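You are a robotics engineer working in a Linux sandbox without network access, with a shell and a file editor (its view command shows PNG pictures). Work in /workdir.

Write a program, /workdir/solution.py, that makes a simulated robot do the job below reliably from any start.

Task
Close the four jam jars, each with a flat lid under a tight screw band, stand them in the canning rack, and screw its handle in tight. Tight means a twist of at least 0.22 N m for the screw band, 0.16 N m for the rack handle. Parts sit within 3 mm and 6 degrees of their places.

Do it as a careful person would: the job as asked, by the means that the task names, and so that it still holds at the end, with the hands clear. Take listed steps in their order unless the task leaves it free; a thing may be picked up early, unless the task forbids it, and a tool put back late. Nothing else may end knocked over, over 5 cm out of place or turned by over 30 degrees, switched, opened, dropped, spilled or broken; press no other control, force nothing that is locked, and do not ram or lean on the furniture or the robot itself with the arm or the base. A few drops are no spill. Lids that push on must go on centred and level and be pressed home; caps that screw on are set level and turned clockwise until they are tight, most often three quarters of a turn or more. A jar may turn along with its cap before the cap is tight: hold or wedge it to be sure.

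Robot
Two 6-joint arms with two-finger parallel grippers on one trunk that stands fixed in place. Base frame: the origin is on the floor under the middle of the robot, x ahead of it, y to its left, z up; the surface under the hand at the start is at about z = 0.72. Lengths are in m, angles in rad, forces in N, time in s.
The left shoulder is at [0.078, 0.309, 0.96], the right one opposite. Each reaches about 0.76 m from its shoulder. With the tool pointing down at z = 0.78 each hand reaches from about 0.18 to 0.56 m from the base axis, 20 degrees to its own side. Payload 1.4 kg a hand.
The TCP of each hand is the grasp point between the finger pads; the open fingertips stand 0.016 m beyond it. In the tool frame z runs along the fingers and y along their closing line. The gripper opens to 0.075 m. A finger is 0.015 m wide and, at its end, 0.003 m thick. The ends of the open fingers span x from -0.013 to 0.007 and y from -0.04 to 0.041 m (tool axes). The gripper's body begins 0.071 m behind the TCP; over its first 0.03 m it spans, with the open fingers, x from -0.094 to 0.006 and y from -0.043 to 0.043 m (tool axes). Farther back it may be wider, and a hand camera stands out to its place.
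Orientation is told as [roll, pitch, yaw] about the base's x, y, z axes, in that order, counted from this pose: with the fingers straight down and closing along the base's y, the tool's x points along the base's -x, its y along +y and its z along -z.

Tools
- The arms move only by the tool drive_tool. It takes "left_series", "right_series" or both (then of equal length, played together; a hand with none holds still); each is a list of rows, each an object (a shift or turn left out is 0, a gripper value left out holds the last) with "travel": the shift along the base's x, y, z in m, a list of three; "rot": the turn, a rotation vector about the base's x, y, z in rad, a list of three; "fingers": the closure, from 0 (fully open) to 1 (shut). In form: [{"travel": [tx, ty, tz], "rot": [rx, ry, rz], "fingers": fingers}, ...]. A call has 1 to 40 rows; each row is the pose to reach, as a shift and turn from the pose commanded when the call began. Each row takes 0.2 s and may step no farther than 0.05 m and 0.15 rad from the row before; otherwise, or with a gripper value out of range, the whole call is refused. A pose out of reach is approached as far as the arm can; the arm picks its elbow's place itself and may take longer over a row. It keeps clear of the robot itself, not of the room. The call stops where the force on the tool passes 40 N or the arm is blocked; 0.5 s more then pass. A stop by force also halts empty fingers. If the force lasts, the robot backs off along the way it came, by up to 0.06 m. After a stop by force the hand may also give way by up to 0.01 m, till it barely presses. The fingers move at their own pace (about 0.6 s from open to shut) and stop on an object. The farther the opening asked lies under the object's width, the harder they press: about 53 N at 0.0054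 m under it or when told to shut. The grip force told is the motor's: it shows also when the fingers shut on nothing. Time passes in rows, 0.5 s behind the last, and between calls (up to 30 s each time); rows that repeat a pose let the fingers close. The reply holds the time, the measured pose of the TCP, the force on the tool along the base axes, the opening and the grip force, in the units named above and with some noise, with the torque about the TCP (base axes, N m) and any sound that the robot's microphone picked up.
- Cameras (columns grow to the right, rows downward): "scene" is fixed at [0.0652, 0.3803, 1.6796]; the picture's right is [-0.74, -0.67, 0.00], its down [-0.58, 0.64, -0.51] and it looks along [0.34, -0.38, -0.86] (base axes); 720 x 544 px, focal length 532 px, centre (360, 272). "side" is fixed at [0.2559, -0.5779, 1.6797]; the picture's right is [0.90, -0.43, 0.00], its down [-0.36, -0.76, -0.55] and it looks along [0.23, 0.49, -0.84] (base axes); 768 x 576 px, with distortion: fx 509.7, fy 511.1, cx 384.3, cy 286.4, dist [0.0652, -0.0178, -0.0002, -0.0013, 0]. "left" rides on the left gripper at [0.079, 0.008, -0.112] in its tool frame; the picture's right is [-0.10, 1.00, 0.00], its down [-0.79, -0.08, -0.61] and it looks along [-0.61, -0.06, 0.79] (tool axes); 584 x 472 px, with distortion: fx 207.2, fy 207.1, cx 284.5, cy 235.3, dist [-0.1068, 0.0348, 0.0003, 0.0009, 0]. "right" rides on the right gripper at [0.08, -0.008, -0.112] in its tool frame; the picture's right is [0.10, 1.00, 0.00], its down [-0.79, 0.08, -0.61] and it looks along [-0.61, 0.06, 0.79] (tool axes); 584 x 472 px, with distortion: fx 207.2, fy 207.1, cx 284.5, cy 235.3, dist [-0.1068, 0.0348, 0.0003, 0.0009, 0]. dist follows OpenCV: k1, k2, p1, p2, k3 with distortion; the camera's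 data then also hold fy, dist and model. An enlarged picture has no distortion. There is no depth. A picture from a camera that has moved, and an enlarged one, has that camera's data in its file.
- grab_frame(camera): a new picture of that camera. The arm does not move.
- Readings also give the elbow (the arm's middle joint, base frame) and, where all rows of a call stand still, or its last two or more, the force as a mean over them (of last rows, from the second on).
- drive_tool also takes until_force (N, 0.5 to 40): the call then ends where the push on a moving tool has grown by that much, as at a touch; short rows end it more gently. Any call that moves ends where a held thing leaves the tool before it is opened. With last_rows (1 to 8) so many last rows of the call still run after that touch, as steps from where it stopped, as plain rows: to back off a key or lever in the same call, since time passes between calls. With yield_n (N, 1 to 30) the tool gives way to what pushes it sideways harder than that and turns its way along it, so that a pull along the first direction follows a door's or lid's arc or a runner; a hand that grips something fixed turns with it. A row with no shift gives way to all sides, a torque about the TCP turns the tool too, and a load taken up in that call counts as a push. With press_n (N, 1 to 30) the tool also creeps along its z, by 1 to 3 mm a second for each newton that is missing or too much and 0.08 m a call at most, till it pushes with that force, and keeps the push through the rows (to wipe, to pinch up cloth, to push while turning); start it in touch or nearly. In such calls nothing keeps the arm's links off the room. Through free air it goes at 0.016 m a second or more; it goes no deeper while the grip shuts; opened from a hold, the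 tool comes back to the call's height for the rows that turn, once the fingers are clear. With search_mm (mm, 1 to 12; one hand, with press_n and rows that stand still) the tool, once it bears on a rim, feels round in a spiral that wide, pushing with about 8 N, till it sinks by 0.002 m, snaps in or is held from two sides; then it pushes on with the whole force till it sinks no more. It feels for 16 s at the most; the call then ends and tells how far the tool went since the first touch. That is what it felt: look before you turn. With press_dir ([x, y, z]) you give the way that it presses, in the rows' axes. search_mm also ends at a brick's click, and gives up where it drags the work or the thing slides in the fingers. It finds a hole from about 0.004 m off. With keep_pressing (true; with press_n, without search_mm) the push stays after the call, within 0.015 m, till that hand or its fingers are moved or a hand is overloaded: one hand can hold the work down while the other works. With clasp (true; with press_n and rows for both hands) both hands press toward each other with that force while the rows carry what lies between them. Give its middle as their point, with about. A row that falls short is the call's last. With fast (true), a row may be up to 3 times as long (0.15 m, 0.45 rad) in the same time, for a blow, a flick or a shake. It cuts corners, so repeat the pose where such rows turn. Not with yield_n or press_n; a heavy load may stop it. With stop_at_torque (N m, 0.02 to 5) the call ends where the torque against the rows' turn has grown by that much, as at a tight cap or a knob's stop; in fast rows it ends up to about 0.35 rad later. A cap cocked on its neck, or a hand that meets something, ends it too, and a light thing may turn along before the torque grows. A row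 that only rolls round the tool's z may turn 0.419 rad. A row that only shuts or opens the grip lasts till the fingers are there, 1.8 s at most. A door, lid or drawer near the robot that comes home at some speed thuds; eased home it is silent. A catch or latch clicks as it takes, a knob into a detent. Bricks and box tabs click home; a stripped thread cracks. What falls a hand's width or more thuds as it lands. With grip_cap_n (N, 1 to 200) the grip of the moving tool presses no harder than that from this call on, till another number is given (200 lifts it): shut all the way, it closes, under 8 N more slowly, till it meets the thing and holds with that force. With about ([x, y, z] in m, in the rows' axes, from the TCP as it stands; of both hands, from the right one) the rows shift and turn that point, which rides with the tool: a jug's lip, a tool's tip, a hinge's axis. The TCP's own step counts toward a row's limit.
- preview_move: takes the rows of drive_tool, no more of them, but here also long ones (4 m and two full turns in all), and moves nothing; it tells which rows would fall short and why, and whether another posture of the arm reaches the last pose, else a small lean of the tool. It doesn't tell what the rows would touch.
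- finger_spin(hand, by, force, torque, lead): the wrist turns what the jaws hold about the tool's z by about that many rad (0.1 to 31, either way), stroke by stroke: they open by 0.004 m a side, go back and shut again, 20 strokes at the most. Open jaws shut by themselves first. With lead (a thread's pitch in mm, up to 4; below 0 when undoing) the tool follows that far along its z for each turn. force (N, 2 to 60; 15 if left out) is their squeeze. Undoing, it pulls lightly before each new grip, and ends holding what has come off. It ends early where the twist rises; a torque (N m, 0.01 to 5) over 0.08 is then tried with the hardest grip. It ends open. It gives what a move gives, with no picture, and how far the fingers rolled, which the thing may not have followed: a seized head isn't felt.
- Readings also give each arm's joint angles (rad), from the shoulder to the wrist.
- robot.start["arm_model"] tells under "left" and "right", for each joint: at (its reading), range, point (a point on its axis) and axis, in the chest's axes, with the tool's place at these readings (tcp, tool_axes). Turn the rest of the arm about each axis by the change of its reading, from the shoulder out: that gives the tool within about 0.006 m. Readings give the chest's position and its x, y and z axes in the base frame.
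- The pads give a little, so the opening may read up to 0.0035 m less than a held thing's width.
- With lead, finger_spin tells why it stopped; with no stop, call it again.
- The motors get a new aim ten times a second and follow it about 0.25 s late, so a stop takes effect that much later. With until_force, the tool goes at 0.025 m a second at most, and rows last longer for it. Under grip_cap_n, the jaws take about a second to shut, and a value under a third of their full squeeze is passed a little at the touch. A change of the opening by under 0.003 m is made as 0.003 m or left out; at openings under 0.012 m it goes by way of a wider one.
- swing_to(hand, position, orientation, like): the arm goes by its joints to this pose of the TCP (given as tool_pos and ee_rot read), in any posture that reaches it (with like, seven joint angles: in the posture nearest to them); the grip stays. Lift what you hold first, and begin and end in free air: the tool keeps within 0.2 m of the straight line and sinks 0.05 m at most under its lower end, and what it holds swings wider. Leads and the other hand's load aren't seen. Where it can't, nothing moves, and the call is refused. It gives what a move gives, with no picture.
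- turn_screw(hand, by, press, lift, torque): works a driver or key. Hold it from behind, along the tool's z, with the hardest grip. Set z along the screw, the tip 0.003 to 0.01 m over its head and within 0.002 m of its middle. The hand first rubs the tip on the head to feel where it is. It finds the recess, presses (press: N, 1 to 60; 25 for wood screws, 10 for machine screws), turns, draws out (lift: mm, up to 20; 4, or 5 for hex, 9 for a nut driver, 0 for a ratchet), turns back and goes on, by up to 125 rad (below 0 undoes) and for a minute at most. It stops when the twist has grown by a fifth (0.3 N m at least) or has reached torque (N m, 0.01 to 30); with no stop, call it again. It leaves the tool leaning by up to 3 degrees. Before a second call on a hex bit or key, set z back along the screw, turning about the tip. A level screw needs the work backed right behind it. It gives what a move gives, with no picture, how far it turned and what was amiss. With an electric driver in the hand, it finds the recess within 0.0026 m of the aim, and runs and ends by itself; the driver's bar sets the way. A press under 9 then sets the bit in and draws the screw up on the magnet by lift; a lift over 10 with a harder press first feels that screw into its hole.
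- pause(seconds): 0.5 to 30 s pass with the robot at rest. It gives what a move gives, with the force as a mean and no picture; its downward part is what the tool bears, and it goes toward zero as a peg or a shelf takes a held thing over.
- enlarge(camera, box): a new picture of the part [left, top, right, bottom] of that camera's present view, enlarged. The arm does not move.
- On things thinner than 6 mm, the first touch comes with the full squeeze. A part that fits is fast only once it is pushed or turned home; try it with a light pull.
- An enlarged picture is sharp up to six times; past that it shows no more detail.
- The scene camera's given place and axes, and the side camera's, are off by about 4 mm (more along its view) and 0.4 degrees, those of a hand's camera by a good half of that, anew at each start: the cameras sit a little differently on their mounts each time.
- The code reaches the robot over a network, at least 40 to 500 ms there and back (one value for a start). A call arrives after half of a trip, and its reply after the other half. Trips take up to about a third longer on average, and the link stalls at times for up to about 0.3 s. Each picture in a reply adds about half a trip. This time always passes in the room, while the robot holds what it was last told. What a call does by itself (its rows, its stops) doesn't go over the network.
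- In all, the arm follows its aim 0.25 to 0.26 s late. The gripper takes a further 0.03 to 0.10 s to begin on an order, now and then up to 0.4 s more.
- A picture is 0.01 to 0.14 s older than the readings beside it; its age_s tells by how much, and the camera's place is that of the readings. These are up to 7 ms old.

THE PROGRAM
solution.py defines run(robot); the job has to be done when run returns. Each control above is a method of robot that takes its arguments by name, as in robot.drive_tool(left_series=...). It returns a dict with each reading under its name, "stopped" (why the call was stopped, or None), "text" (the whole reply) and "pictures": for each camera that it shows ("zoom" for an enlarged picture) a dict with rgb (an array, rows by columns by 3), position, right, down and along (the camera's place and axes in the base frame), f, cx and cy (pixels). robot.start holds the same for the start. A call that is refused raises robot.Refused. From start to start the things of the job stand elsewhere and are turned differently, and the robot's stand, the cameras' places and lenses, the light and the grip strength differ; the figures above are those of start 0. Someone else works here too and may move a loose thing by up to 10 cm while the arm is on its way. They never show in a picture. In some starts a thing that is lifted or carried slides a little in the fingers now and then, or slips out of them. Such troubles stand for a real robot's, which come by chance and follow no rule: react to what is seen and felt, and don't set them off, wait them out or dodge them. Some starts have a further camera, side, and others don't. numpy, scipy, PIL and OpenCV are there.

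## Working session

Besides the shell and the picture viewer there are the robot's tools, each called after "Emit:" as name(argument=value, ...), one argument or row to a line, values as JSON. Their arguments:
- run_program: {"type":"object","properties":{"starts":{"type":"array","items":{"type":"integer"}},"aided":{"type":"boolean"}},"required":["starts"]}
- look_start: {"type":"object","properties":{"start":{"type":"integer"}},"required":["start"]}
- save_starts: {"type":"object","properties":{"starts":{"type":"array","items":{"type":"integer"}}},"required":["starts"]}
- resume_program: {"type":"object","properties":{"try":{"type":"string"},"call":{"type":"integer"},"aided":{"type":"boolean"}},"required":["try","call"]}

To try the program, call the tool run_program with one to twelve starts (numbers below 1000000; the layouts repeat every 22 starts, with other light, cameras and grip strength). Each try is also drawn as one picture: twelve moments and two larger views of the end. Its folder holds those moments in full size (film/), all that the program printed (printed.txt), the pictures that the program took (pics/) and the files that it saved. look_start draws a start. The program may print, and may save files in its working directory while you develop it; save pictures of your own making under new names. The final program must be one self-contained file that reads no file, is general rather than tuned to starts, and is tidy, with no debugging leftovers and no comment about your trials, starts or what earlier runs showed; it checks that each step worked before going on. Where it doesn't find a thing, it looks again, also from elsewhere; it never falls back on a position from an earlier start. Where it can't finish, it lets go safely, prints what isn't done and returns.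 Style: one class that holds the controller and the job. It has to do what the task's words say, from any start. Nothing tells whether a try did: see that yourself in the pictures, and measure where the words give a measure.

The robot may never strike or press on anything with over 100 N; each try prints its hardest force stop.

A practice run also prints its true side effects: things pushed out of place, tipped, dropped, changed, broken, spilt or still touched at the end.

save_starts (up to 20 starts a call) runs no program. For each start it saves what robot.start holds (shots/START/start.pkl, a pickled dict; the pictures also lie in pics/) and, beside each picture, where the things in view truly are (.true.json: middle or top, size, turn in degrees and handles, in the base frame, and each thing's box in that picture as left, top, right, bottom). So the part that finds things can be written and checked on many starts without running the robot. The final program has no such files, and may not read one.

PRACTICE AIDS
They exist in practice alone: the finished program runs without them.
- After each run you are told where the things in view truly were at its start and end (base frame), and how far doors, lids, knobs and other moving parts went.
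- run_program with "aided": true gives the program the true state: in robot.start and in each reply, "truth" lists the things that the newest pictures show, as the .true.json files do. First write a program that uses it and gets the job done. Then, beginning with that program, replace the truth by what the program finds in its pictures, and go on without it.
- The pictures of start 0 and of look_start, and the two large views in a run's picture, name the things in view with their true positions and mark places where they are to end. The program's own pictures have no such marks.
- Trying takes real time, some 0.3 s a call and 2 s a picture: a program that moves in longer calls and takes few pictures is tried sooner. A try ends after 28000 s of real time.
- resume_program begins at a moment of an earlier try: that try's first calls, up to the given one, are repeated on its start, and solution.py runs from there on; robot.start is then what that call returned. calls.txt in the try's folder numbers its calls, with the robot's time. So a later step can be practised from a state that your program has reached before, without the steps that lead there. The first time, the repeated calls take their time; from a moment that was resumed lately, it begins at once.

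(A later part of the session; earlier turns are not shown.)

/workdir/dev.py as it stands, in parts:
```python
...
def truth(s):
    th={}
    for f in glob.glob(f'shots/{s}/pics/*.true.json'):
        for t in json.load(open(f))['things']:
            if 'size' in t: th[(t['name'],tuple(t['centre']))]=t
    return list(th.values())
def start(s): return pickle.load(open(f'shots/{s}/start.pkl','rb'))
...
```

```bash
cd /workdir && cat src/d_arm.py src/e_world.py src/e2_find.py src/f_ctl.py
```

```text
# ---------------------------------------------------------------- the arms

OPEN = 0.075
DOWN = np.diag([-1.0, 1.0, -1.0])
UPPER_ARM, FOREARM, FOREARM_BEND, WRIST = 0.264, 0.25224, 0.2402, 0.074
WRIST_TO_TCP = np.array([0.044, 0.0, 0.1662])
JOINT_RANGE = np.array([[-1.4, 1.4], [-1.536, 2.059], [0.4, 3.054], [-1.536, 1.536], [0.035, 3.107],
                        [-2.059, 2.059]])
JOINT_DRAG = np.radians([0.15, 0.8, 0.3, 0.45, 0.4, 0.2])
JOINT_PLAY = np.radians([0.14, 0.05, 0.01, 0.01, 0.07, 0.05])


def hand_balls(gap):
    """Balls (x, y, z, radius) that fill the fingers, the palm, the wrist and the camera."""
    rungs = ((14.5, -3.5, 3), (8, -11, 4), (0, -19, 5.5), (-10, -28, 7), (-20, -37, 10), (-33, -60, 16),
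             (-46, -84, 22))
    balls = [(x, side * (500 * gap + thick / 2), z, thick / 2) for z, back, thick in rungs
             for x in np.linspace(back, 6 - thick / 2, 3) for side in (-1, 1)]
    balls += [(x, y, -63, 12) for x in (-83, -44, -5) for y in (-45, -15, 15, 45)]
    balls += [(-44, 0, -100, 30), (-44, 0, -135, 30), (-44, 0, -166, 40), (45, 0, -115, 12), (88, 0, -119, 20)]
    return np.array(balls) / 1000


def hand_hulls(gap):
    """The corners of the two fingers and of the palm."""
    finger = np.array([(x, y, z) for z, back, thick in ((17, -6, 4), (-20, -44, 11), (-46, -96, 24))
                       for x in (back, 7.5) for y in (-0.7, thick)]) / 1000 + [0, gap / 2, 0]
    palm = np.array([(x, y, z) for x in (-0.096, 0.007) for y in (-0.066, 0.066) for z in (-0.05, -0.075)])
    return finger, finger * [1, -1, 1], palm


class Arm:
    """One arm's kinematics, and how its true pose differs from what its motors tell.

    The errors are the joints' zero points, the shoulder's place and lean, the camera's place
    and lean on the hand, and the links' sag; they are estimated from sightings of the rack.
    """

    USUAL = np.r_[np.zeros(9), np.radians([0, -1, 0]), np.zeros(6), np.radians([0.4, 0.5, -0.2, 0.2, 0.5, 0.45])]
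    DOUBT = np.r_[np.radians([1.5, 1, 1, 3, 2.5, 3]), 0.015, 0.012, 0.004, np.radians([0.25, 0.3, 0.1]),
                  0.003, 0.002, 0.003, np.radians([0.2] * 3), np.radians([0.1, 0.4, 0.4, 0.1, 0.15, 0.1])]

    def __init__(self, name, side):
        self.name, self.side = name, side
        self.shoulder = np.array([0.06, 0.3 * side, 0.96])
        self.usual, self.doubt, self.errors = self.USUAL.copy(), self.DOUBT.copy(), self.USUAL.copy()
        self.sightings = []
        self.joints, self.play, self.lead, self.gap = None, np.zeros(6), np.zeros(6), OPEN
        self.held = None

    def forward(self, q):
        """The pose that the readings tell at joint angles q."""
        swing, shoulder, elbow, wrist, tip, roll = np.moveaxis(q, -1, 0)
        forearm, lean = shoulder + elbow - FOREARM_BEND, np.pi - shoulder - elbow - wrist
        out = 0.02 + UPPER_ARM * np.sin(shoulder) + FOREARM * np.sin(forearm) + WRIST * np.sin(lean)
        up = UPPER_ARM * np.cos(shoulder) + FOREARM * np.cos(forearm) - WRIST * np.cos(lean)
        angles = np.stack([-self.side * swing, -lean, self.side * (tip - np.pi / 2)], -1)
        R = Rotation.from_euler("ZYX", angles).as_matrix() @ rot(self.side * roll[..., None] * UP) @ DOWN
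        wrist_place = out[..., None] * heading(-self.side * swing) + up[..., None] * UP
        return frame(self.shoulder + wrist_place + R @ WRIST_TO_TCP, R)

    def backward(self, T):
        """The joint angles at which the readings tell pose T; the elbow is straight if it is too far."""
        x, z = T[..., :3, 0], T[..., :3, 2]
        wrist_place = T[..., :3, 3] - T[..., :3, :3] @ WRIST_TO_TCP - self.shoulder
        bearing = np.arctan2(wrist_place[..., 1], wrist_place[..., 0])
        outward, across = heading(bearing), heading(bearing + np.pi / 2)
        aside = np.sum(z * across, -1)
        link = unit(z - aside[..., None] * across)
        joint = wrist_place - WRIST * link
        out, up = np.sum(joint * outward, -1) - 0.02, joint[..., 2]
        bend = np.arccos(np.clip((out ** 2 + up ** 2 - UPPER_ARM ** 2 - FOREARM ** 2)
                                 / (2 * UPPER_ARM * FOREARM), -1, 1))
        shoulder = np.arctan2(out, up) - np.arctan2(FOREARM * np.sin(bend), UPPER_ARM + FOREARM * np.cos(bend))
        lean = np.arctan2(np.sum(link * outward, -1), -link[..., 2])
        pivot = np.cross(link, across)
        roll = np.arctan2(np.sum(x * np.cross(z, pivot), -1), -np.sum(x * pivot, -1))
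        elbow = bend + FOREARM_BEND
        return np.stack([-self.side * bearing, shoulder, elbow, np.pi - lean - shoulder - elbow,
                         np.pi / 2 + self.side * np.arcsin(np.clip(aside, -1, 1)), self.side * roll], -1)

    def joint_errors(self, q, errors):
        _, shoulder, elbow, wrist, tip, _ = np.moveaxis(q, -1, 0)
        forearm, lean = np.sin(shoulder + elbow - FOREARM_BEND), np.sin(shoulder + elbow + wrist)
        k, zero = errors[18:], 0 * lean
        return errors[:6] + np.stack([zero, k[0] * np.sin(shoulder) + k[1] * forearm,
                                      k[2] * forearm + k[3] * lean, k[4] * lean, k[5] * np.cos(tip), zero], -1)

    def base(self, errors):
        R = rot(errors[9:12])
        return frame(errors[6:9] + self.shoulder - R @ self.shoulder, R)

    def pose_at(self, q, errors=None):
        """The hand's true pose at joint readings q."""
        errors = self.errors if errors is None else errors
        return self.base(errors) @ self.forward(q + self.joint_errors(q, errors))

    def joints_for(self, T):
        """The joint readings at which the hand truly has pose T."""
        q = self.backward(inverse(self.base(self.errors)) @ T)
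        return q - self.joint_errors(q - self.errors[:6], self.errors)

    def mount(self, errors=None):
        errors = self.errors if errors is None else errors
        return frame(errors[12:15], rot(errors[15:18]))

    @staticmethod
    def room(q):
        """How far joint angles stay from the nearest end of their ranges."""
        return np.minimum(q - JOINT_RANGE[:, 0], JOINT_RANGE[:, 1] - q).min(-1)

    @property
    def pose(self):
        return self.pose_at(self.joints + self.play)

    def bearing(self, place):
        return float(np.arctan2(place[1] - self.shoulder[1], place[0] - self.shoulder[0]))

    def read(self, reply):
        turn = Rotation.from_euler("xyz", reply[self.name + "_ee_rot"]).as_matrix()
        joints = self.backward(frame(reply[self.name + "_tool_pos"], turn @ DOWN))
        if self.joints is not None:
            self.play = np.clip(self.play - (joints - self.joints), -JOINT_PLAY, JOINT_PLAY)
        self.joints, self.gap = joints, reply[self.name + "_finger_gap"]
        self.force = np.array(reply[self.name + "_ft_force"])
        self.torque = np.array(reply[self.name + "_ft_torque"])

    def aims(self, path):
        """What to command along a path of joint angles so that friction is made up for."""
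        lead, aims = self.lead, []
        for step, q in zip(np.diff(path, axis=0, prepend=[self.joints]), path):
            way = np.sign(step)
            lead = lead + way * np.clip(JOINT_DRAG - way * lead, 0, 8 * np.abs(step))
            aims.append(q + lead)
        return np.array(aims)

    def calibrate(self):
        """Fits the errors to the sightings; gives how far each of them is then still off."""
        joints, seen, truly = (np.array(a) for a in zip(*self.sightings))

        def misses(errors):
            found = self.pose_at(joints, errors) @ self.mount(errors) @ seen
            turn = rotvec(found[:, :3, :3] @ truly[:, :3, :3].transpose(0, 2, 1))
            return np.hstack([(found[:, :3, 3] - truly[:, :3, 3]) / 0.0006, turn / np.radians(0.1)])

        best = least_squares(lambda x: np.r_[misses(self.usual + x * self.doubt).ravel(), x],
                             (self.errors - self.usual) / self.doubt)
        self.errors = self.usual + best.x * self.doubt
        return np.abs(misses(self.errors)).max(1)


# ---------------------------------------------------------------- the things

BODIES = {
    "jar": [(0.028, -0.033, 0.018), (0.0255, 0.018, 0.033)],
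    "lid": [(0.025, -0.002, 0.002)],
    "band": [(0.0285, -0.007, 0.007)],
    "handle": [(0.008, -0.051, -0.033), (0.005, -0.033, 0.025), (0.016, 0.025, 0.051)],
    "rack": [(0.098, -0.004, 0.0), (0.01, 0.0, 0.022)],
}
RINGS = 0.044 * np.array([(1, 1, 0), (-1, 1, 0), (-1, -1, 0), (1, -1, 0)])
BOARD_HALF = np.array([0.14, 0.135, 0.008])


class Thing:
    """A part of the job: its kind and pose, and for a jar how far its closing has got."""

    def __init__(self, kind, pose):
        self.kind, self.pose = kind, pose
        self.stage = OPEN_JAR

    @property
    def place(self):
        return self.pose[:3, 3]

    @property
    def axis(self):
        return self.pose[:3, 2]

    @property
    def shape(self):
        return SHAPES[self.kind]

    def cylinders(self):
        """(middle, radius, half height) of the cylinders that it fills, in its own frame."""
        solids = [((low + high) / 2 * UP, r, (high - low) / 2) for r, low, high in BODIES[self.kind]]
        if self.kind == "rack":
            solids += [(ring + 0.0155 * UP, 0.034, 0.0155) for ring in RINGS]
        if self.stage > OPEN_JAR:
            solids.append((0.029 * UP, 0.0285 if self.stage > LIDDED else 0.025, 0.007))
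        return solids

    def corners(self, margin=0.0):
        """Points on the rims of its cylinders, in its own frame."""
        ring = heading(np.arange(12) * np.pi / 6)
        return np.vstack([middle + (r + margin) * ring + end * (half + margin) * UP
                          for middle, r, half in self.cylinders() for end in (-1, 1)])

    def distance(self, points):
        """How far points lie outside it."""
        local = (points - self.place) @ self.pose[:3, :3]
        if self.kind == "board":
            return box_distance(np.abs(local) - BOARD_HALF)
        return np.min([box_distance(np.stack([np.linalg.norm((local - middle)[..., :2], axis=-1) - r,
                                              np.abs(local[..., 2] - middle[2]) - half], -1))
                       for middle, r, half in self.cylinders()], 0)


OPEN_JAR, LIDDED, BANDED, CLOSED, RACKED = range(5)


def box_distance(beyond):
    return np.linalg.norm(np.maximum(beyond, 0), axis=-1) + np.minimum(beyond.max(-1), 0)


def clearance(poses, balls, things):
    """How far balls that ride on each pose stay from the table and from the things."""
    points = poses[:, None, :3, 3] + balls[:, :3] @ poses[:, :3, :3].transpose(0, 2, 1)
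    least = (points[..., 2] - TABLE_Z - balls[:, 3]).min(1)
    for thing in things:
        near = np.linalg.norm(poses[:, :3, 3] - thing.place, axis=-1) < (0.42 if thing.kind == "board" else 0.3)
        if near.any():
            least[near] = np.minimum(least[near], (thing.distance(points[near]) - balls[:, 3]).min(1))
    return least


# ---------------------------------------------------------------- finding things

AREA = np.array([[0.2, -0.74], [0.86, 0.6]])
CELL = 0.002
# kind: the plane to look in, the cue and radius of its blob, the least contrast that counts as found
BLOBS = {"jar": (0.762, JAM, 0.026, 0.45), "lid": (0.742, BRASS, 0.022, 0.6),
         "band": (0.744, STEEL, 0.024, 0.55), "handle": (0.748, KNOB, 0.016, 0.45)}
# kind: ways to rest, as (lowest middle, highest middle, least tilt, most tilt)
RESTS = {"jar": [(0.753, 0.769, 0, 0.05), (0.747, 0.765, 1.5, 1.65), (0.747, 0.77, 0.2, 1.9)],
         "lid": [(0.722, 0.749, 0, 0.05), (0.725, 0.749, 0, 0.6)],
         "band": [(0.727, 0.744, 0, 0.05), (0.73, 0.748, 0.1, 0.6)],
         "handle": [(0.73, 0.752, 1.2, 1.85), (0.73, 0.752, 1.35, 1.55)]}


def leads(kind, view):
    """Places in the plane of its kind where the view shows a blob like it, with their strengths."""
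    height, colour, radius, _ = BLOBS[kind]
    x, y = np.meshgrid(*(np.arange(a, b, CELL) for a, b in AREA.T), indexing="ij")
    places = np.stack([x, y, height + 0 * x], -1)
    pixels = view.project(places)[0]
    level = (view.read(view.features, pixels) @ colour).astype(np.float32)
    if kind in ("jar", "lid"):
        level = np.clip(level, 0, 2)
    spread = np.hypot(*np.mgrid[-24:25, -24:25]) * CELL
    inner = np.exp(-((spread - radius) / 0.005) ** 2) if kind == "band" else 1.0 * (spread < 0.8 * radius)
    outer = (spread > 1.4 * radius) & (spread < 1.4 * radius + 0.012) | (kind == "band") & (spread < 0.014)
    strength = cv2.filter2D(level, -1, (inner / inner.sum() - outer / outer.sum()).astype(np.float32))
    strength *= cv2.erode(view.shows(pixels).astype(np.uint8), np.ones((9, 9)))
    peaks = (strength > 0.25) & (strength >= cv2.dilate(strength, np.ones((21, 21))))
    return list(zip(strength[peaks], places[peaks]))


def resting_poses(kind, place, eye, reach, count=500):
    """Poses at rest in which the blob of this kind would be seen near a place."""
    random = np.random.default_rng(0)
    low, high, least, most = np.repeat(RESTS[kind], count, 0).T
    tilts = random.uniform(least, most)[:, None] * heading(random.uniform(0, 2 * np.pi, len(low)))
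    turns = rot(tilts)
    blob = turns[:, :, 2] * (0.038 if kind == "handle" else 0.0)
    sight = (place - eye) / (place - eye)[2]
    places = place + sight * (random.uniform(low, high) + blob[:, 2] - place[2])[:, None] - blob
    return places + random.uniform(-reach, reach, places.shape) * [1, 1, 0], turns


def best_views(views, place, count=3):
    """The views that show a place largest, each from another standpoint."""
    chosen = []
    for view in sorted(views, key=lambda view: dist(view.eye, place) / view.f):
        round_it = place + 0.02 * heading(np.arange(4) * np.pi / 2)
        if view.shows(view.project(round_it)[0]).all() and all(dist(view.eye, other.eye) > 0.02 for other in chosen):
            chosen.append(view)
    return chosen[:count]


def find(kind, views, most=8):
    """The poses and contrasts of what looks like this kind, the plainest first."""
    found, tried = [], []
    blobs = [(strength, place, view) for view in views for strength, place in leads(kind, view)]
    for _, place, view in sorted(blobs, key=lambda blob: -blob[0]):
        showing = best_views(views, place)
        if not showing or any(dist(place, other) < 0.02 for other in tried):
            continue
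        tried.append(place)
        poses = resting_poses(kind, place, view.eye, 0.012)
        pose, score = search(SHAPES[kind], *poses, showing, [0.01, 0.01, 0.004, 0.2, 0.2, 0.2], 0.004, 6)
        found.append((pose, score))
        if len(tried) >= most:
            break
    found.sort(key=lambda item: -item[1])
    return [(pose, score) for i, (pose, score) in enumerate(found)
            if all(dist(pose[:3, 3], other[:3, 3]) > 0.04 for other, _ in found[:i])]


def board_outline():
    outs = heading(np.arange(4) * np.pi / 2)
    middles, along = outs * BOARD_HALF + BOARD_HALF[2] * UP, np.cross(UP, outs) * (BOARD_HALF - 0.015)
    return Pattern(middles - along, middles + along, outs, cue(grey=1.8, light=0.8), count=12)


def find_board(views, side):
    outline = board_outline()
    guess = frame([0.55, 0.3 * side, BOARD_Z - BOARD_HALF[2]], np.eye(3))
    poses = scatter(guess, [0.13, 0.25, 0, 0, 0, 0.7], 5000)
    return search(outline, *poses, views, [0.03, 0.03, 1e-4, 1e-4, 1e-4, 0.2], 0.012, 6)


# ---------------------------------------------------------------- the controller and the job

class Trouble(Exception):
    """A step did not work."""


class Canner:
    """Drives the robot and does the job."""

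    def __init__(self, robot):
        self.robot = robot
        self.arms = [Arm("left", 1), Arm("right", -1)]
        self.cameras = robot.start["pictures"]
        self.things, self.rack = [], None
        for arm in self.arms:
            arm.read(robot.start)
            arm.eye = inverse(arm.forward(arm.joints)) @ camera_pose(self.cameras[arm.name])

    # ---- moving

    def call(self, control, **arguments):
        reply = getattr(self.robot, control)(**arguments)
        for arm in self.arms:
            arm.read(reply)
        return reply

    def drive(self, arm, path, pace=1.0, gap=None, **options):
        """Takes the arm through these joint angles; gives the reason if it was stopped."""
        path = list(self.subdivide(arm, [arm.joints] + list(path), pace))
        while path:
            origin = arm.forward(arm.joints + arm.lead)
            aims = arm.aims(path[:40])
            poses = arm.forward(aims)
            turns = rotvec(poses[:, :3, :3] @ origin[:3, :3].T)
            count = max(1, int(np.cumprod(np.linalg.norm(turns, axis=1) < 2.8).sum()))
            rows = [{"travel": (pose[:3, 3] - origin[:3, 3]).tolist(), "rot": turn.tolist()}
                    for pose, turn in zip(poses[:count], turns)]
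            if gap is not None:
                rows[0]["fingers"] = float(np.clip(1 - gap / OPEN, 0, 1))
            reply = self.call("drive_tool", **{arm.name + "_series": rows}, **options)
            arm.lead = np.clip(aims[count - 1] - arm.joints, -1.5 * JOINT_DRAG, 1.5 * JOINT_DRAG)
            if reply["stopped"]:
                return reply["stopped"]
            path = path[count:]
        return None

    @staticmethod
    def subdivide(arm, path, pace):
        """Joint angles along a path, so close together that each step is one row."""
        path = np.array(path)
        fine = np.vstack([np.linspace(a, b, 20, endpoint=False) for a, b in zip(path, path[1:])] + [path[-1]])
        poses = arm.forward(fine)
        shift = np.linalg.norm(np.diff(poses[:, :3, 3], axis=0), axis=1) / 0.028
        turn = np.linalg.norm(rotvec(poses[1:, :3, :3] @ poses[:-1, :3, :3].transpose(0, 2, 1)), axis=1) / 0.09
        gone = np.r_[0, np.cumsum(np.maximum(shift, turn) / pace + 1e-9)]
        count = int(np.ceil(gone[-1]))
        marks = np.linspace(0, gone[-1], count + 1)[1:]
        return np.column_stack([np.interp(marks, gone, joint) for joint in fine.T])

    @staticmethod
    def line(arm, start, end):
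        """Joint angles that take the hand straight from one pose to another."""
        turn = rotvec(end[:3, :3] @ start[:3, :3].T)
        count = 1 + int(max(dist(start[:3, 3], end[:3, 3]) / 0.01, dist(turn) / 0.1))
        share = np.linspace(0, 1, count + 1)[1:, None]
        return arm.joints_for(frame(start[:3, 3] + share * (end - start)[:3, 3], rot(share * turn) @ start[:3, :3]))

    def glide(self, arm, pose, pace=0.5, **options):
        return self.drive(arm, self.line(arm, arm.pose, pose), pace, **options)

    def settle(self, arm, pose, point=(0.0, 0.0, 0.0), within=0.0006, height=0.0012):
        """Brings a point of the hand to where it would be at the pose, with the three big joints."""
        goal = carry(pose, point)
        for _ in range(5):
            miss = goal - carry(arm.pose, point)
            if dist(miss[:2]) < within and abs(miss[2]) < height:
                return
            here = carry(arm.pose_at(arm.joints), point)
            slopes = np.array([carry(T, point) - here for T in arm.pose_at(arm.joints + 1e-4 * np.eye(6)[:3])])
            if abs(miss[2]) < height:
                step = np.insert(np.linalg.lstsq(slopes[[0, 2], :2].T / 1e-4, miss[:2], rcond=None)[0], 1, 0)
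            else:
                step = np.linalg.lstsq(slopes.T / 1e-4, miss, rcond=None)[0]
            step = np.r_[np.clip(step, -0.05, 0.05) * (np.abs(step) > 6e-4), 0, 0, 0]
            step += np.abs(np.sign(step)) * (arm.play + np.sign(step) * JOINT_PLAY)
            if self.drive(arm, [arm.joints + step]):
                return

    def fingers(self, arm, gap, force=200):
        rows = [{"fingers": float(np.clip(1 - gap / OPEN, 0, 1))}] * 3
        self.call("drive_tool", **{arm.name + "_series": rows}, grip_cap_n=force)

    # ---- looking

    def camera(self, source):
        """The name of a fixed camera or of an arm's, its pose, and the pose that its pictures tell."""
        if isinstance(source, str):
            told = camera_pose(self.cameras[source])
            return source, told, told
        return source.name, source.pose @ source.mount() @ source.eye, source.forward(source.joints) @ source.eye

    def look(self, source, place, size):
        """An enlarged picture that is so high round a place; None if the camera doesn't face it."""
        name, pose, told = self.camera(source)
        lens, local = self.cameras[name], carry(inverse(pose), place)
        if local[2] < 0.4 * dist(local):
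            return None
        flat = local[:2] / local[2]
        k1, k2 = lens.get("dist", (0, 0))[:2]
        pixel = [lens["cx"], lens["cy"]] + lens["f"] * flat * (1 + k1 * flat @ flat + k2 * (flat @ flat) ** 2)
        full = np.array(lens["rgb"].shape[1::-1], float)
        half = full / full[1] * np.clip(lens["f"] * size / 2 / dist(local), 30, full[1] / 2)
        pixel = np.clip(pixel, half, full - half)
        box = [float(v) for v in np.r_[pixel - half, pixel + half]]
        picture = self.robot.enlarge(camera=name, box=box)["pictures"]["zoom"]
        return View(picture, pose @ inverse(told) @ camera_pose(picture))
```

```bash
cd /workdir && cat dev.py vis.py off.py t12.py t13.py mont.py; ls ex runs | head -100
```

```text
import json,glob,pickle,cv2,numpy as np
def load(f):
    f=f.replace('.png','').replace('.json','')
    p=json.load(open(f+'.json'))
    for k in ('position','right','down','along','dist'):
        if k in p: p[k]=np.array(p[k],float)
    p['rgb']=cv2.imread(f+'.png')[...,::-1].copy()
    return p
def proj(p,P):
    d=np.asarray(P,float)-p['position']
    x=d@p['right']/(d@p['along']); y=d@p['down']/(d@p['along'])
    if 'dist' in p:
        k1,k2,p1,p2,k3=p['dist']; r2=x*x+y*y; s=1+k1*r2+k2*r2*r2+k3*r2**3
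        x,y=x*s+2*p1*x*y+p2*(r2+2*x*x), y*s+p1*(r2+2*y*y)+2*p2*x*y
    return np.stack([p['cx']+p['f']*x,p['cy']+p.get('fy',p['f'])*y],-1)
def ortho(p,c,half,z,res):
    n=int(round(2*half/res))
    u=(np.arange(n)-n/2+0.5)*res
    P=np.zeros((n,n,3)); P[...,0]=c[0]+u[None,:]; P[...,1]=c[1]-u[:,None]; P[...,2]=z
    m=proj(p,P).astype(np.float32)-0.5
    return cv2.remap(p['rgb'],m[...,0],m[...,1],cv2.INTER_CUBIC)
def truth(s):
    th={}
    for f in glob.glob(f'shots/{s}/pics/*.true.json'):
        for t in json.load(open(f))['things']:
            if 'size' in t: th[(t['name'],tuple(t['centre']))]=t
    return list(th.values())
def start(s): return pickle.load(open(f'shots/{s}/start.pkl','rb'))
def zooms(run):
    L=pickle.load(open(f'{run}/log.pkl','rb')); fs=sorted(glob.glob(f'{run}/pics/*_zoom.json'),key=lambda f:int(f.split('/')[-1].split('_')[0]))
    return [(f[:-5],e) for f,e in zip(fs,[e for e in L if e[1]=='enlarge'])]
def tagged(run):
    tags,T=pickle.load(open(f'{run}/tags.pkl','rb'))
    return [(t,f,e) for t,(f,e) in zip(tags,zooms(run))],T
RUNS=sorted(glob.glob('runs/007_*'))
def plot(x,y,w=330,h=260,title='',line=False,col=None):
    im=np.full((h,w,3),255,np.uint8); x=np.asarray(x,float); Y=np.asarray(y,float).reshape(len(x),-1)
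    a,b,c,d=x.min(),x.max()+1e-9,Y.min(),Y.max()+1e-9
    f=lambda u,v:(int(10+(u-a)/(b-a)*(w-20)),int(h-14-(v-c)/(d-c)*(h-34)))
    cv2.line(im,f(a,0),f(b,0),(200,200,200)); cv2.line(im,f(0,c),f(0,d),(200,200,200))
    for k,y in enumerate(Y.T):
        cl=[(200,0,0),(0,150,0),(0,0,220),(0,140,200),(160,0,160),(0,0,0)][k%6]
        for i,(u,v) in enumerate(zip(x,y)):
            cv2.circle(im,f(u,v),1,cl,-1)
            if line and i: cv2.line(im,f(x[i-1],y[i-1]),f(u,v),cl)
    cv2.putText(im,'%s y %.2f..%.2f'%(title,c,d),(3,12),0,.42,(0,0,0)); cv2.putText(im,'x %.2f..%.2f'%(a,b),(3,h-2),0,.42,(0,0,0))
    return im
from dev import *
import os
from mont import mont
np.set_printoptions(precision=4,suppress=True,linewidth=170)
for f in sorted(glob.glob('/workdir/src/*.py')): exec(compile(open(f).read(),f,'exec'),globals())
def draw(view,items,rgb=None,scale=1):
    im=np.ascontiguousarray(np.clip(view.rgb if rgb is None else rgb,0,255).astype(np.uint8)[...,::-1])
    if scale!=1: im=cv2.resize(im,None,fx=scale,fy=scale,interpolation=cv2.INTER_CUBIC)
    for it in items:
        sh,T=it[:2]; col=it[2] if len(it)>2 else (0,255,0)
        P,o,w=sh.edges(T[None,:3,3],T[None,:3,:3],view.eye); px=view.project(P[0][w[0]>0])[0]*scale
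        for u in px:
            if np.abs(u).max()<1e4: cv2.circle(im,tuple(np.round((u-.5)*8).astype(int)),8,col,-1,cv2.LINE_AA,3)
    return im
def crop(im,view,P,size,scale=1):
    u,d=view.project(np.array(P)); r=int(size/2*view.f/d*scale); u=u*scale
    return cv2.getRectSubPix(im,(2*r,2*r),(float(u[0]),float(u[1])))
# offline: calibrated views of the 007 runs
from vis import *
import time
def views007(r):
    Z,T=tagged(r); rk=[t for t in T if 'canning' in t['name']][0]; CAL=[o for o in pickle.load(open('cal.pkl','rb')) if o['run']==r]
    G=CAL[0]['G']; out=[]; arms={'left':Arm('left',1),'right':Arm('right',-1)}; rec=[]; fv={'left':[],'right':[]}; Es=None
    for (tag,f,e),o in zip(Z,CAL):
        h=e[2]['camera']; p=load(f); ok=o.get('sc',0)>.55
        if h=='scene':
            if ok: Es=G@inverse(o['F'])
            rec.append((tag,f,h,None,None)); continue
        a=arms[h]; a.read(e[4]); rec.append((tag,f,h,a.joints+a.play,o['X']))
        if ok: a.sightings.append((a.joints+a.play,o['X']@inverse(o['V'])@o['F'],G))
        if p['f']>280: fv[h].append(View(p,o['X']))
    for h,a in arms.items():
        sl=np.array([.007,.004,.007]+[.001]*3); F,sc=search(finger_outline(.075),*scatter(np.eye(4),sl,300),fv[h],sl,.002)
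        a.usual[12:15]=-F[:3,3]; a.doubt[12:15]=.0007; a.calibrate()
    for tag,f,h,q,X in rec:
        out.append((tag,f,h,Es@camera_pose(load(f)) if h=='scene' else arms[h].pose_at(q)@arms[h].mount()@X,None if h=='scene' else arms[h].pose_at(q)))
    return out,T
def mk(f,P,tool):
    v=View(load(f),P)
    if tool is not None:
        for hl in hand_hulls(.075): v.cover(carry(tool,hl))
    return v
if __name__=='__main__': pickle.dump({r:views007(r) for r in RUNS},open('v007.pkl','wb'))
from vis import *
import time,sys
D=pickle.load(open('v007.pkl','rb')); mode=sys.argv[1]
for r,(L,T) in list(D.items())[int(sys.argv[2])::2]:
    V=[View(load(f),P) for tag,f,h,P in L if tag[0] in {'both':('scene','survey'),'scene':('scene',),'hand':('survey',)}[mode]]; t0=time.time(); s=r[-7:]
    for k in SHAPES:
        tt=[t for t in T if k in t['name'] and 'board' not in t['name']]; s+=' |'+k[:3]
        for pose,sc in find(k,V)[:len(tt)+1]:
            t=min(tt,key=lambda t:dist(t['centre'],pose[:3,3])); e=dist(t['centre'],pose[:3,3])*1e3; ti=np.degrees(between(pose[:3,2],UP))-t['tilt']
            s+=' %d'%(sc*100)+('x' if e>30 else '' if e<5 and abs(ti)<6 else '(%d,%d)'%(e,ti))
    for side in(1,-1):
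        pose,sc=find_board(V,side); tt=[t for t in T if 'board' in t['name']]; s+=' B%d(%d)'%(sc*100,min(dist(t['centre'][:2],pose[:2,3]) for t in tt)*1e3)
    print(s,'%ds'%(time.time()-t0),flush=True)
from vis import *
import time,sys
D=pickle.load(open('v007.pkl','rb')); ims=[]; k=sys.argv[1]
for s in sys.argv[2:]:
    L,T=D['runs/007_start'+s]
    V=[View(load(f),P) for tag,f,h,P in L if tag[0] in ('scene','survey')]
    n=len([t for t in T if k in t['name'] and 'board' not in t['name']])
    for pose,sc in find(k,V)[:n+1]:
        vs=best_views(V,pose[:3,3])
        for v in vs:
            im=cv2.resize(crop(draw(v,[(SHAPES[k],pose)],None,2),v,pose[:3,3],.13,2),(220,220)); cv2.putText(im,'%s %d'%(s,100*judge(SHAPES[k],pose,[v])),(2,12),0,.5,(255,255,0)); ims.append(im)
        ims+=[np.zeros((220,220,3),np.uint8)]*(3-len(vs))
mont(ims,'v/m.png',9,220,220)
import sys,cv2,numpy as np
def mont(files,out,cols=3,w=720,h=544):
    ims=[]
    for f in files:
        i=cv2.imread(f) if isinstance(f,str) else f
        s=min(w/i.shape[1],h/i.shape[0])
        i=cv2.resize(i,None,fx=s,fy=s,interpolation=cv2.INTER_AREA if s<1 else cv2.INTER_CUBIC)
        c=np.zeros((h,w,3),np.uint8); c[:i.shape[0],:i.shape[1]]=i[:h,:w]
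        if isinstance(f,str): cv2.putText(c,f.split('/')[-1][:-4],(3,14),0,0.5,(0,255,0),1)
        ims.append(c)
    while len(ims)%cols: ims.append(np.zeros((h,w,3),np.uint8))
    cv2.imwrite(out,np.vstack([np.hstack(ims[i:i+cols]) for i in range(0,len(ims),cols)]))
if __name__=='__main__':
    a=sys.argv[1:]
    mont(a[3:],a[0],int(a[1]),int(a[2]),int(int(a[2])*0.78))
ex:
aid11.py
core.py
e1.py
e2.py
e3.py
e4.py
e5.py
e6.py

runs:
003_start0
004_start11
004_start33
005_start11
006_start11
006_start15
006_start19
007_start0
007_start12
007_start13
007_start17
007_start21
007_start46
007_start48
007_start52
007_start58
007_start60
008_start0
008_start12
008_start17
008_start48
009_start11
009_start12
```

View /workdir/start0/pics/000_scene.png

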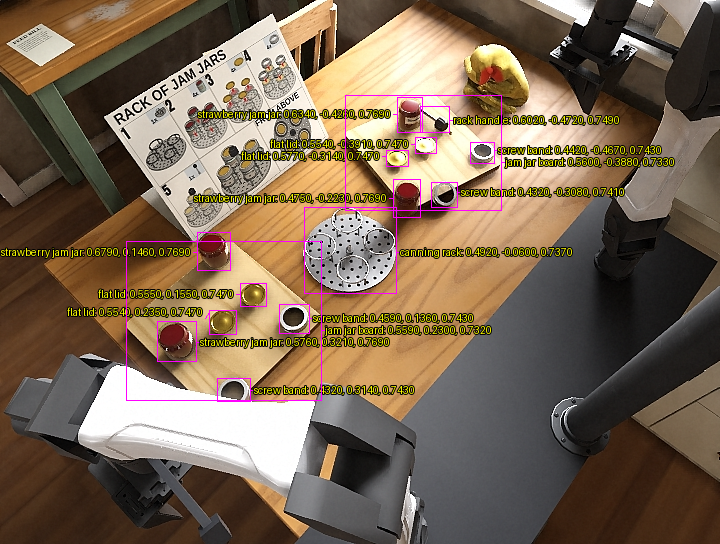

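```bash
cd /workdir && cat ex/e5.py; cat ex/e6.py; cat t8.py; python3 -c "
from dev import *
import numpy as np
for s in range(22):
    T=truth(s); S=start(s)
    rk=[t for t in T if 'canning' in t['name']]
    print(s,[ (t['centre'],t['yaw']) for t in rk], np.round(S['pictures']['scene']['position'],2), 'side' in S['pictures'], np.round(S['left_tool_pos'],2), np.round(S['right_tool_pos'],2))
"
```

```text
def run(robot):
    c=Ctl(robot); out=[]; rng=np.random.default_rng(1)
    rk=[t for t in c.truth if 'canning' in t['name']][0]
    G=frame([*rk['centre'][:2],0.724],rot([0,0,np.radians(rk['yaw'])]))
    try:
        for h in SIDE:
            s=SIDE[h]; E=np.eye(4); first=True
            st=robot.start; X=inverse(frame(st[h+'_tool_pos'],Ro.from_euler('xyz',st[h+'_ee_rot']).as_matrix()@R0))@camera_pose(st['pictures'][h])
            a0=azim(h,G[:3,3]); n=0; last=None
            while n<55:
                az=a0+s*rng.uniform(-0.15,0.85); r=rng.uniform(.24,.62); z=rng.uniform(.87,1.0); tilt=rng.uniform(-.2,.8); spin=rng.uniform(-1.7,1.7)*(rng.random()<.7); side=rng.uniform(-.5,.5)*(rng.random()<.5)
                p=np.array([.06+r*np.cos(az),.3*s+r*np.sin(az),z]); R=orient(az,tilt,spin,side)
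                if margin(h,p,R)<0.15 or p[0]<.3 or p[0]>.6 or p[1]*s<-.08: continue
                q=ik(h,p,R); C=frame(p,R)@X; l=carry(inverse(C),G[:3,3])
                if l[2]<0.1 or abs(l[0]/l[2])>.9 or not -.8<l[1]/l[2]<(-.15 if abs(l[0]/l[2])<.6 else .3) or np.linalg.norm(l)>.42 or (C[2,3]-.724)/np.linalg.norm(l)<.6: continue
                q0=ik(h,*c.pose(h)); P0,Ra=c.pose(h); rows=[]; k=3
                while True:
                    path=[fk(h,q0+(q-q0)*i/k) for i in range(k+1)]
                    if all(dist(a[0],b[0])<.048 and dist(rotvec(a[1]@b[1].T))<.145 for a,b in zip(path,path[1:])): break
                    k+=1
                if k>38 or max(dist(rotvec(b[1]@Ra.T)) for b in path)>2.6: continue
                rep=c.call('drive_tool',**{h+'_series':[{'travel':list(b[0]-P0),'rot':list(rotvec(b[1]@Ra.T))} for b in path[1:]+path[-1:]]})
                Tt=frame(*c.pose(h)); pic=c.zoom(h,G[:3,3],0.25); v=View(pic)
                F,sc=fit_rack([v],G,0.035,0.12,0.12); n+=1
                A,b=edge_equations(HOLES,F,v,0.0005)
                out.append(dict(h=h,q=ik(h,*c.pose(h)),q0=q0,X=inverse(Tt)@v.pose,X0=X,V=v.pose,G=G,F=F,sc=sc,A=A,text=rep['text']))
            p=np.array([.3,.42*s,1.0]); q=ik(h,p,orient(azim(h,p))); robot.swing_to(hand=h,position=list(p),orientation=[0,0,float(azim(h,p))]); c.call('pause',seconds=.5)
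    finally: pickle.dump(out,open('cal.pkl','wb'))
    print(np.sort([round(o['sc'],2) for o in out])[:8])
def run(robot):
    a=Arm('left',1); r=robot.start; a.read(r); C=a.forward(a.joints); log=[]
    def go(qs,tag):
        nonlocal C
        P=a.forward(np.array(qs)); rows=[{'travel':list(p[:3,3]-C[:3,3]),'rot':list(rotvec(p[:3,:3]@C[:3,:3].T))} for p in P]
        r=robot.drive_tool(left_series=rows); C=P[-1]; a.read(r); log.append((tag,np.array(qs[-1]),a.joints.copy(),np.r_[a.force,a.torque],r['clock']))
    q0=a.joints.copy(); q1=a.backward(frame([.36,.12,.88],rot([0,0,-.5])@DOWN))
    go([q0+(q1-q0)*i/12 for i in range(1,13)],'big')
    for k in range(3): go([q1]*3,'wait')
    for j in range(6):
        st=np.radians([.1,.35,.25,.25,.2,.15][j])
        for k in list(range(1,9))+list(range(7,-9,-1))+list(range(-7,1)):
            q=q1.copy(); q[j]+=k*st; go([q],j)
    pickle.dump(log,open('log.pkl','wb'))
from vis import *
d=np.pi/180
PP=pickle.load(open('pp.pkl','rb')); rng=np.random.default_rng(0)
for n in (3,5,8,12,50):
  R=[];C=[]
  for r in sorted(glob.glob('runs/008_*')):
    for h,s in(('left',1),('right',-1)):
        O=[o for o in pickle.load(open(r+'/cal.pkl','rb')) if o['h']==h and o['sc']>.6]
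        S=[(o['q']-JOINT_PLAY*np.sign(o['q']-o['q0']),o['X']@inverse(o['V'])@o['F'],o['G']) for o in O]
        a=Arm(h,s); a.usual[12:15]=PP[r.replace('008','007'),h]['mount'][:3]+rng.normal(0,.0005,3); a.doubt[12:15]=.0007
        a.sightings=[S[i] for i in rng.permutation(len(S))[:n]]; a.calibrate()
        q,se,G=(np.array(x) for x in zip(*S)); F=a.pose_at(q)@a.mount()@se
        R.append([np.sqrt(((F[:,:3,3]-G[:,:3,3])**2).sum(1).mean())*1e3,np.sqrt((rotvec(F[:,:3,:3]@G[0,:3,:3].T)**2).sum(1).mean())/d])
        assert np.abs(a.joints_for(a.pose_at(q))-q).max()<1e-3
        if n not in(8,50): continue
        Z,T=tagged(r.replace('008','007')); a.joints=None
        for tag,f,e in Z:
            if e[2]['camera']!=h: continue
            a.read(e[4])
            if tag[0]!='close': continue
            k=[k for k in SHAPES if k in tag[1]][0]; t=[t for t in T if np.allclose(t['centre'],tag[2])][0]
            if t['tilt']>0: continue
            p=load(f); v=View(p,a.pose@a.mount()@inverse(a.forward(a.joints))@camera_pose(p)); G=frame(tag[2],np.eye(3))
            sl=np.array([.01]*3+[.03,.03,1e-3]); F,sc=search(SHAPES[k],*scatter(G,sl,300),[v],sl)
            e=F[:3,3]-tag[2]; ray=unit(tag[2]-v.eye); C.append((k,sc,*(e*1e3),e@ray*1e3,dist(e-ray*(e@ray))*1e3,between(F[:3,2],UP)/d))
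  print(n,np.round(np.array(R).T,2).tolist())
  for k in('jar','lid','band'):
    c=np.array([c[1:] for c in C if c[0]==k])
    if len(c): print('  ',k,len(c),'score,xyz,along,across,tilt',c.mean(0).round(2),c.std(0).round(2))
0 [([0.492, -0.06, 0.737], -177.0)] [0.07 0.38 1.68] True [0.27 0.44 1.  ] [ 0.25 -0.48  1.02]
1 [([0.499, -0.079, 0.737], 5.0)] [ 0.25 -0.63  1.65] True [0.33 0.07 0.94] [ 0.3  -0.55  0.94]
2 [([0.504, -0.082, 0.737], 101.0)] [0.9  0.34 1.59] True [0.37 0.14 0.94] [ 0.24 -0.49  1.01]
3 [([0.467, -0.06, 0.737], -110.0)] [ 0.85 -0.52  1.62] True [0.32 0.09 0.94] [ 0.24 -0.48  1.02]
4 [([0.421, -0.066, 0.737], -45.0)] [0.85 0.53 1.49] True [0.33 0.07 0.94] [ 0.24 -0.49  1.01]
5 [([0.569, -0.025, 0.737], -12.0)] [ 0.52 -0.64  1.61] True [0.37 0.14 0.94] [ 0.25 -0.48  0.99]
6 [([0.452, -0.143, 0.737], 179.0)] [0.1  0.38 1.71] True [0.29 0.41 0.99] [ 0.35 -0.32  0.94]
7 [([0.453, -0.067, 0.737], -154.0)] [ 0.29 -0.77  1.57] True [0.28 0.43 0.96] [ 0.24 -0.49  1.  ]
8 [([0.468, -0.02, 0.737], -15.0)] [0.92 0.46 1.61] True [0.27 0.46 1.  ] [ 0.26 -0.46  1.01]
9 [([0.466, -0.063, 0.737], 78.0)] [ 1.29 -0.59  1.79] True [0.35 0.5  0.94] [ 0.33 -0.22  0.99]
10 [([0.43, -0.048, 0.737], 10.0)] [ 0.63 -0.73  1.55] True [0.32 0.1  0.94] [ 0.33 -0.22  0.97]
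11 [([0.508, -0.079, 0.737], -90.0)] [ 1.17 -0.27  1.52] True [0.26 0.09 1.01] [ 0.34 -0.2   0.98]
12 [([0.595, -0.113, 0.737], -17.0)] [1.06 0.57 1.42] True [0.37 0.45 0.94] [ 0.27 -0.58  0.94]
13 [([0.461, -0.065, 0.737], -11.0)] [0.77 0.72 1.46] True [0.35 0.49 0.94] [ 0.3  -0.56  0.94]
14 [([0.44, -0.139, 0.737], -93.0)] [ 1.09 -0.67  1.38] True [0.38 0.45 0.94] [ 0.29 -0.26  1.02]
15 [([0.541, -0.047, 0.737], 0.0)] [0.2  0.58 1.62] True [0.28 0.45 0.98] [ 0.31 -0.55  0.94]
16 [([0.499, -0.012, 0.737], -89.0)] [ 1.14 -0.04  1.57] True [0.32 0.09 0.94] [ 0.25 -0.48  0.97]
17 [([0.573, -0.058, 0.737], -65.0)] [1.09 0.44 1.39] True [0.37 0.13 0.94] [ 0.24 -0.49  0.99]
18 [([0.504, -0.172, 0.737], -175.0)] [ 0.36 -0.93  1.41] True [0.39 0.43 0.93] [ 0.2  -0.52  0.98]
19 [([0.513, -0.06, 0.737], -90.0)] [0.63 0.61 1.63] True [0.36 0.49 0.94] [ 0.3  -0.56  0.94]
20 [([0.485, -0.074, 0.737], -162.0)] [0.23 0.55 1.7 ] True [0.36 0.49 0.94] [ 0.23 -0.49  1.02]
21 [([0.455, -0.117, 0.737], 93.0)] [0.99 0.41 1.62] True [0.37 0.46 0.94] [ 0.22 -0.51  0.99]
```

```bash
cd /workdir && python3 -c "
from dev import *
for s in range(22):
    T=truth(s)
    o=[(t['name'][:9],t['centre'],t['size'],t['yaw']) for t in T if not any(k in t['name'] for k in ('jam jar','lid','band','rack handle','canning'))]
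    print(s,*['%s %s %s %d;'%(n,np.round(c,2).tolist(),np.round(z,2).tolist(),y) for n,c,z,y in o],'| B',*['%s %d'%(np.round(t['centre'][:2],2).tolist(),t['yaw']) for t in T if 'board' in t['name']], '| L',*['%s t%d y%d'%(np.round(t['centre'],3).tolist(),t['tilt'],t['yaw']) for t in T if 'strawb' in t['name'] and t['tilt']>3])
" | cut -c1-330; cat shots/0/pics/000_scene.true.json | head -c 900
```

```text
0 | B [0.56, -0.39] -106 [0.56, 0.23] -89 | L
1 | B [0.56, 0.24] -88 | L
2 | B [0.56, 0.19] -92 [0.56, -0.4] -90 | L [0.487, -0.201, 0.748] t88 y-179
3 | B [0.57, 0.22] -90 | L
4 | B [0.51, 0.23] -87 [0.56, -0.38] -92 | L [0.714, 0.245, 0.747] t90 y95 [0.757, -0.403, 0.747] t90 y-92
5 | B [0.57, 0.26] -97 [0.5, -0.3] -87 | L [0.706, -0.291, 0.748] t90 y96
6 | B [0.57, -0.41] -89 [0.57, 0.17] -88 | L
7 | B [0.56, 0.23] -90 [0.56, -0.35] -90 | L
8 | B [0.56, -0.3] -90 | L [0.675, 0.116, 0.76] t21 y145
9 | B [0.56, -0.35] -90 [0.57, 0.22] -91 | L
10 | B [0.56, 0.23] -90 [0.56, -0.35] -90 | L
11 | B [0.56, -0.4] -98 [0.56, 0.23] -90 | L
12 | B [0.54, -0.42] -87 | L [0.72, -0.319, 0.759] t56 y-19
13 | B [0.54, -0.37] -95 | L [0.639, 0.036, 0.747] t90 y-171
14 | B [0.54, 0.16] -81 [0.56, -0.4] -90 | L [0.757, -0.405, 0.747] t90 y89
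15 | B [0.56, -0.34] -85 | L
16 | B [0.55, 0.27] -93 [0.54, -0.32] -108 | L [0.706, -0.419, 0.748] t90 y75
17 | B [0.55, 0.24] -91 [0.56, -0.34] -90 | L [0.732, 0.141, 0.747] t90 y87 [0.613, -0.533, 0.747] t90 y177
18 | B [0.56, 0.13] -90 [0.56, -0.45] -90 | L
19 | B [0.54, 0.21] -97 | L
20 | B [0.56, 0.23] -90 [0.5, -0.37] -83 | L
21 | B [0.56, 0.18] -90 [0.56, -0.41] -89 | L [0.538, -0.6, 0.747] t90 y-1
{"time_s": 0.0, "things": [{"name": "canning rack", "centre": [0.492, -0.06, 0.737], "size": [0.196, 0.196, 0.035], "yaw": -177.0, "tilt": 0, "foot_top_z": [0.72, 0.755], "box": [304, 207, 396, 293]}, {"name": "strawberry jam jar", "centre": [0.679, 0.146, 0.769], "size": [0.056, 0.056, 0.066], "yaw": -15.0, "tilt": 0, "foot_top_z": [0.736, 0.802], "box": [197, 232, 230, 270]}, {"name": "flat lid", "centre": [0.555, 0.155, 0.747], "size": [0.05, 0.05, 0.004], "yaw": -89.0, "tilt": 0, "foot_top_z": [0.745, 0.749], "box": [240, 283, 266, 306]}, {"name": "strawberry jam jar", "centre": [0.576, 0.321, 0.769], "size": [0.056, 0.056, 0.066], "yaw": -4.0, "tilt": 0, "foot_top_z": [0.736, 0.802], "box": [157, 321, 196, 361]}, {"name": "flat lid", "centre": [0.554, 0.235, 0.747], "size": [0.05, 0.05, 0.004], "yaw": -89.0, "tilt": 0, "foot_top_z": [0.745, 0.749], "box": [209, 310, 236, 334]}, {"na
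```

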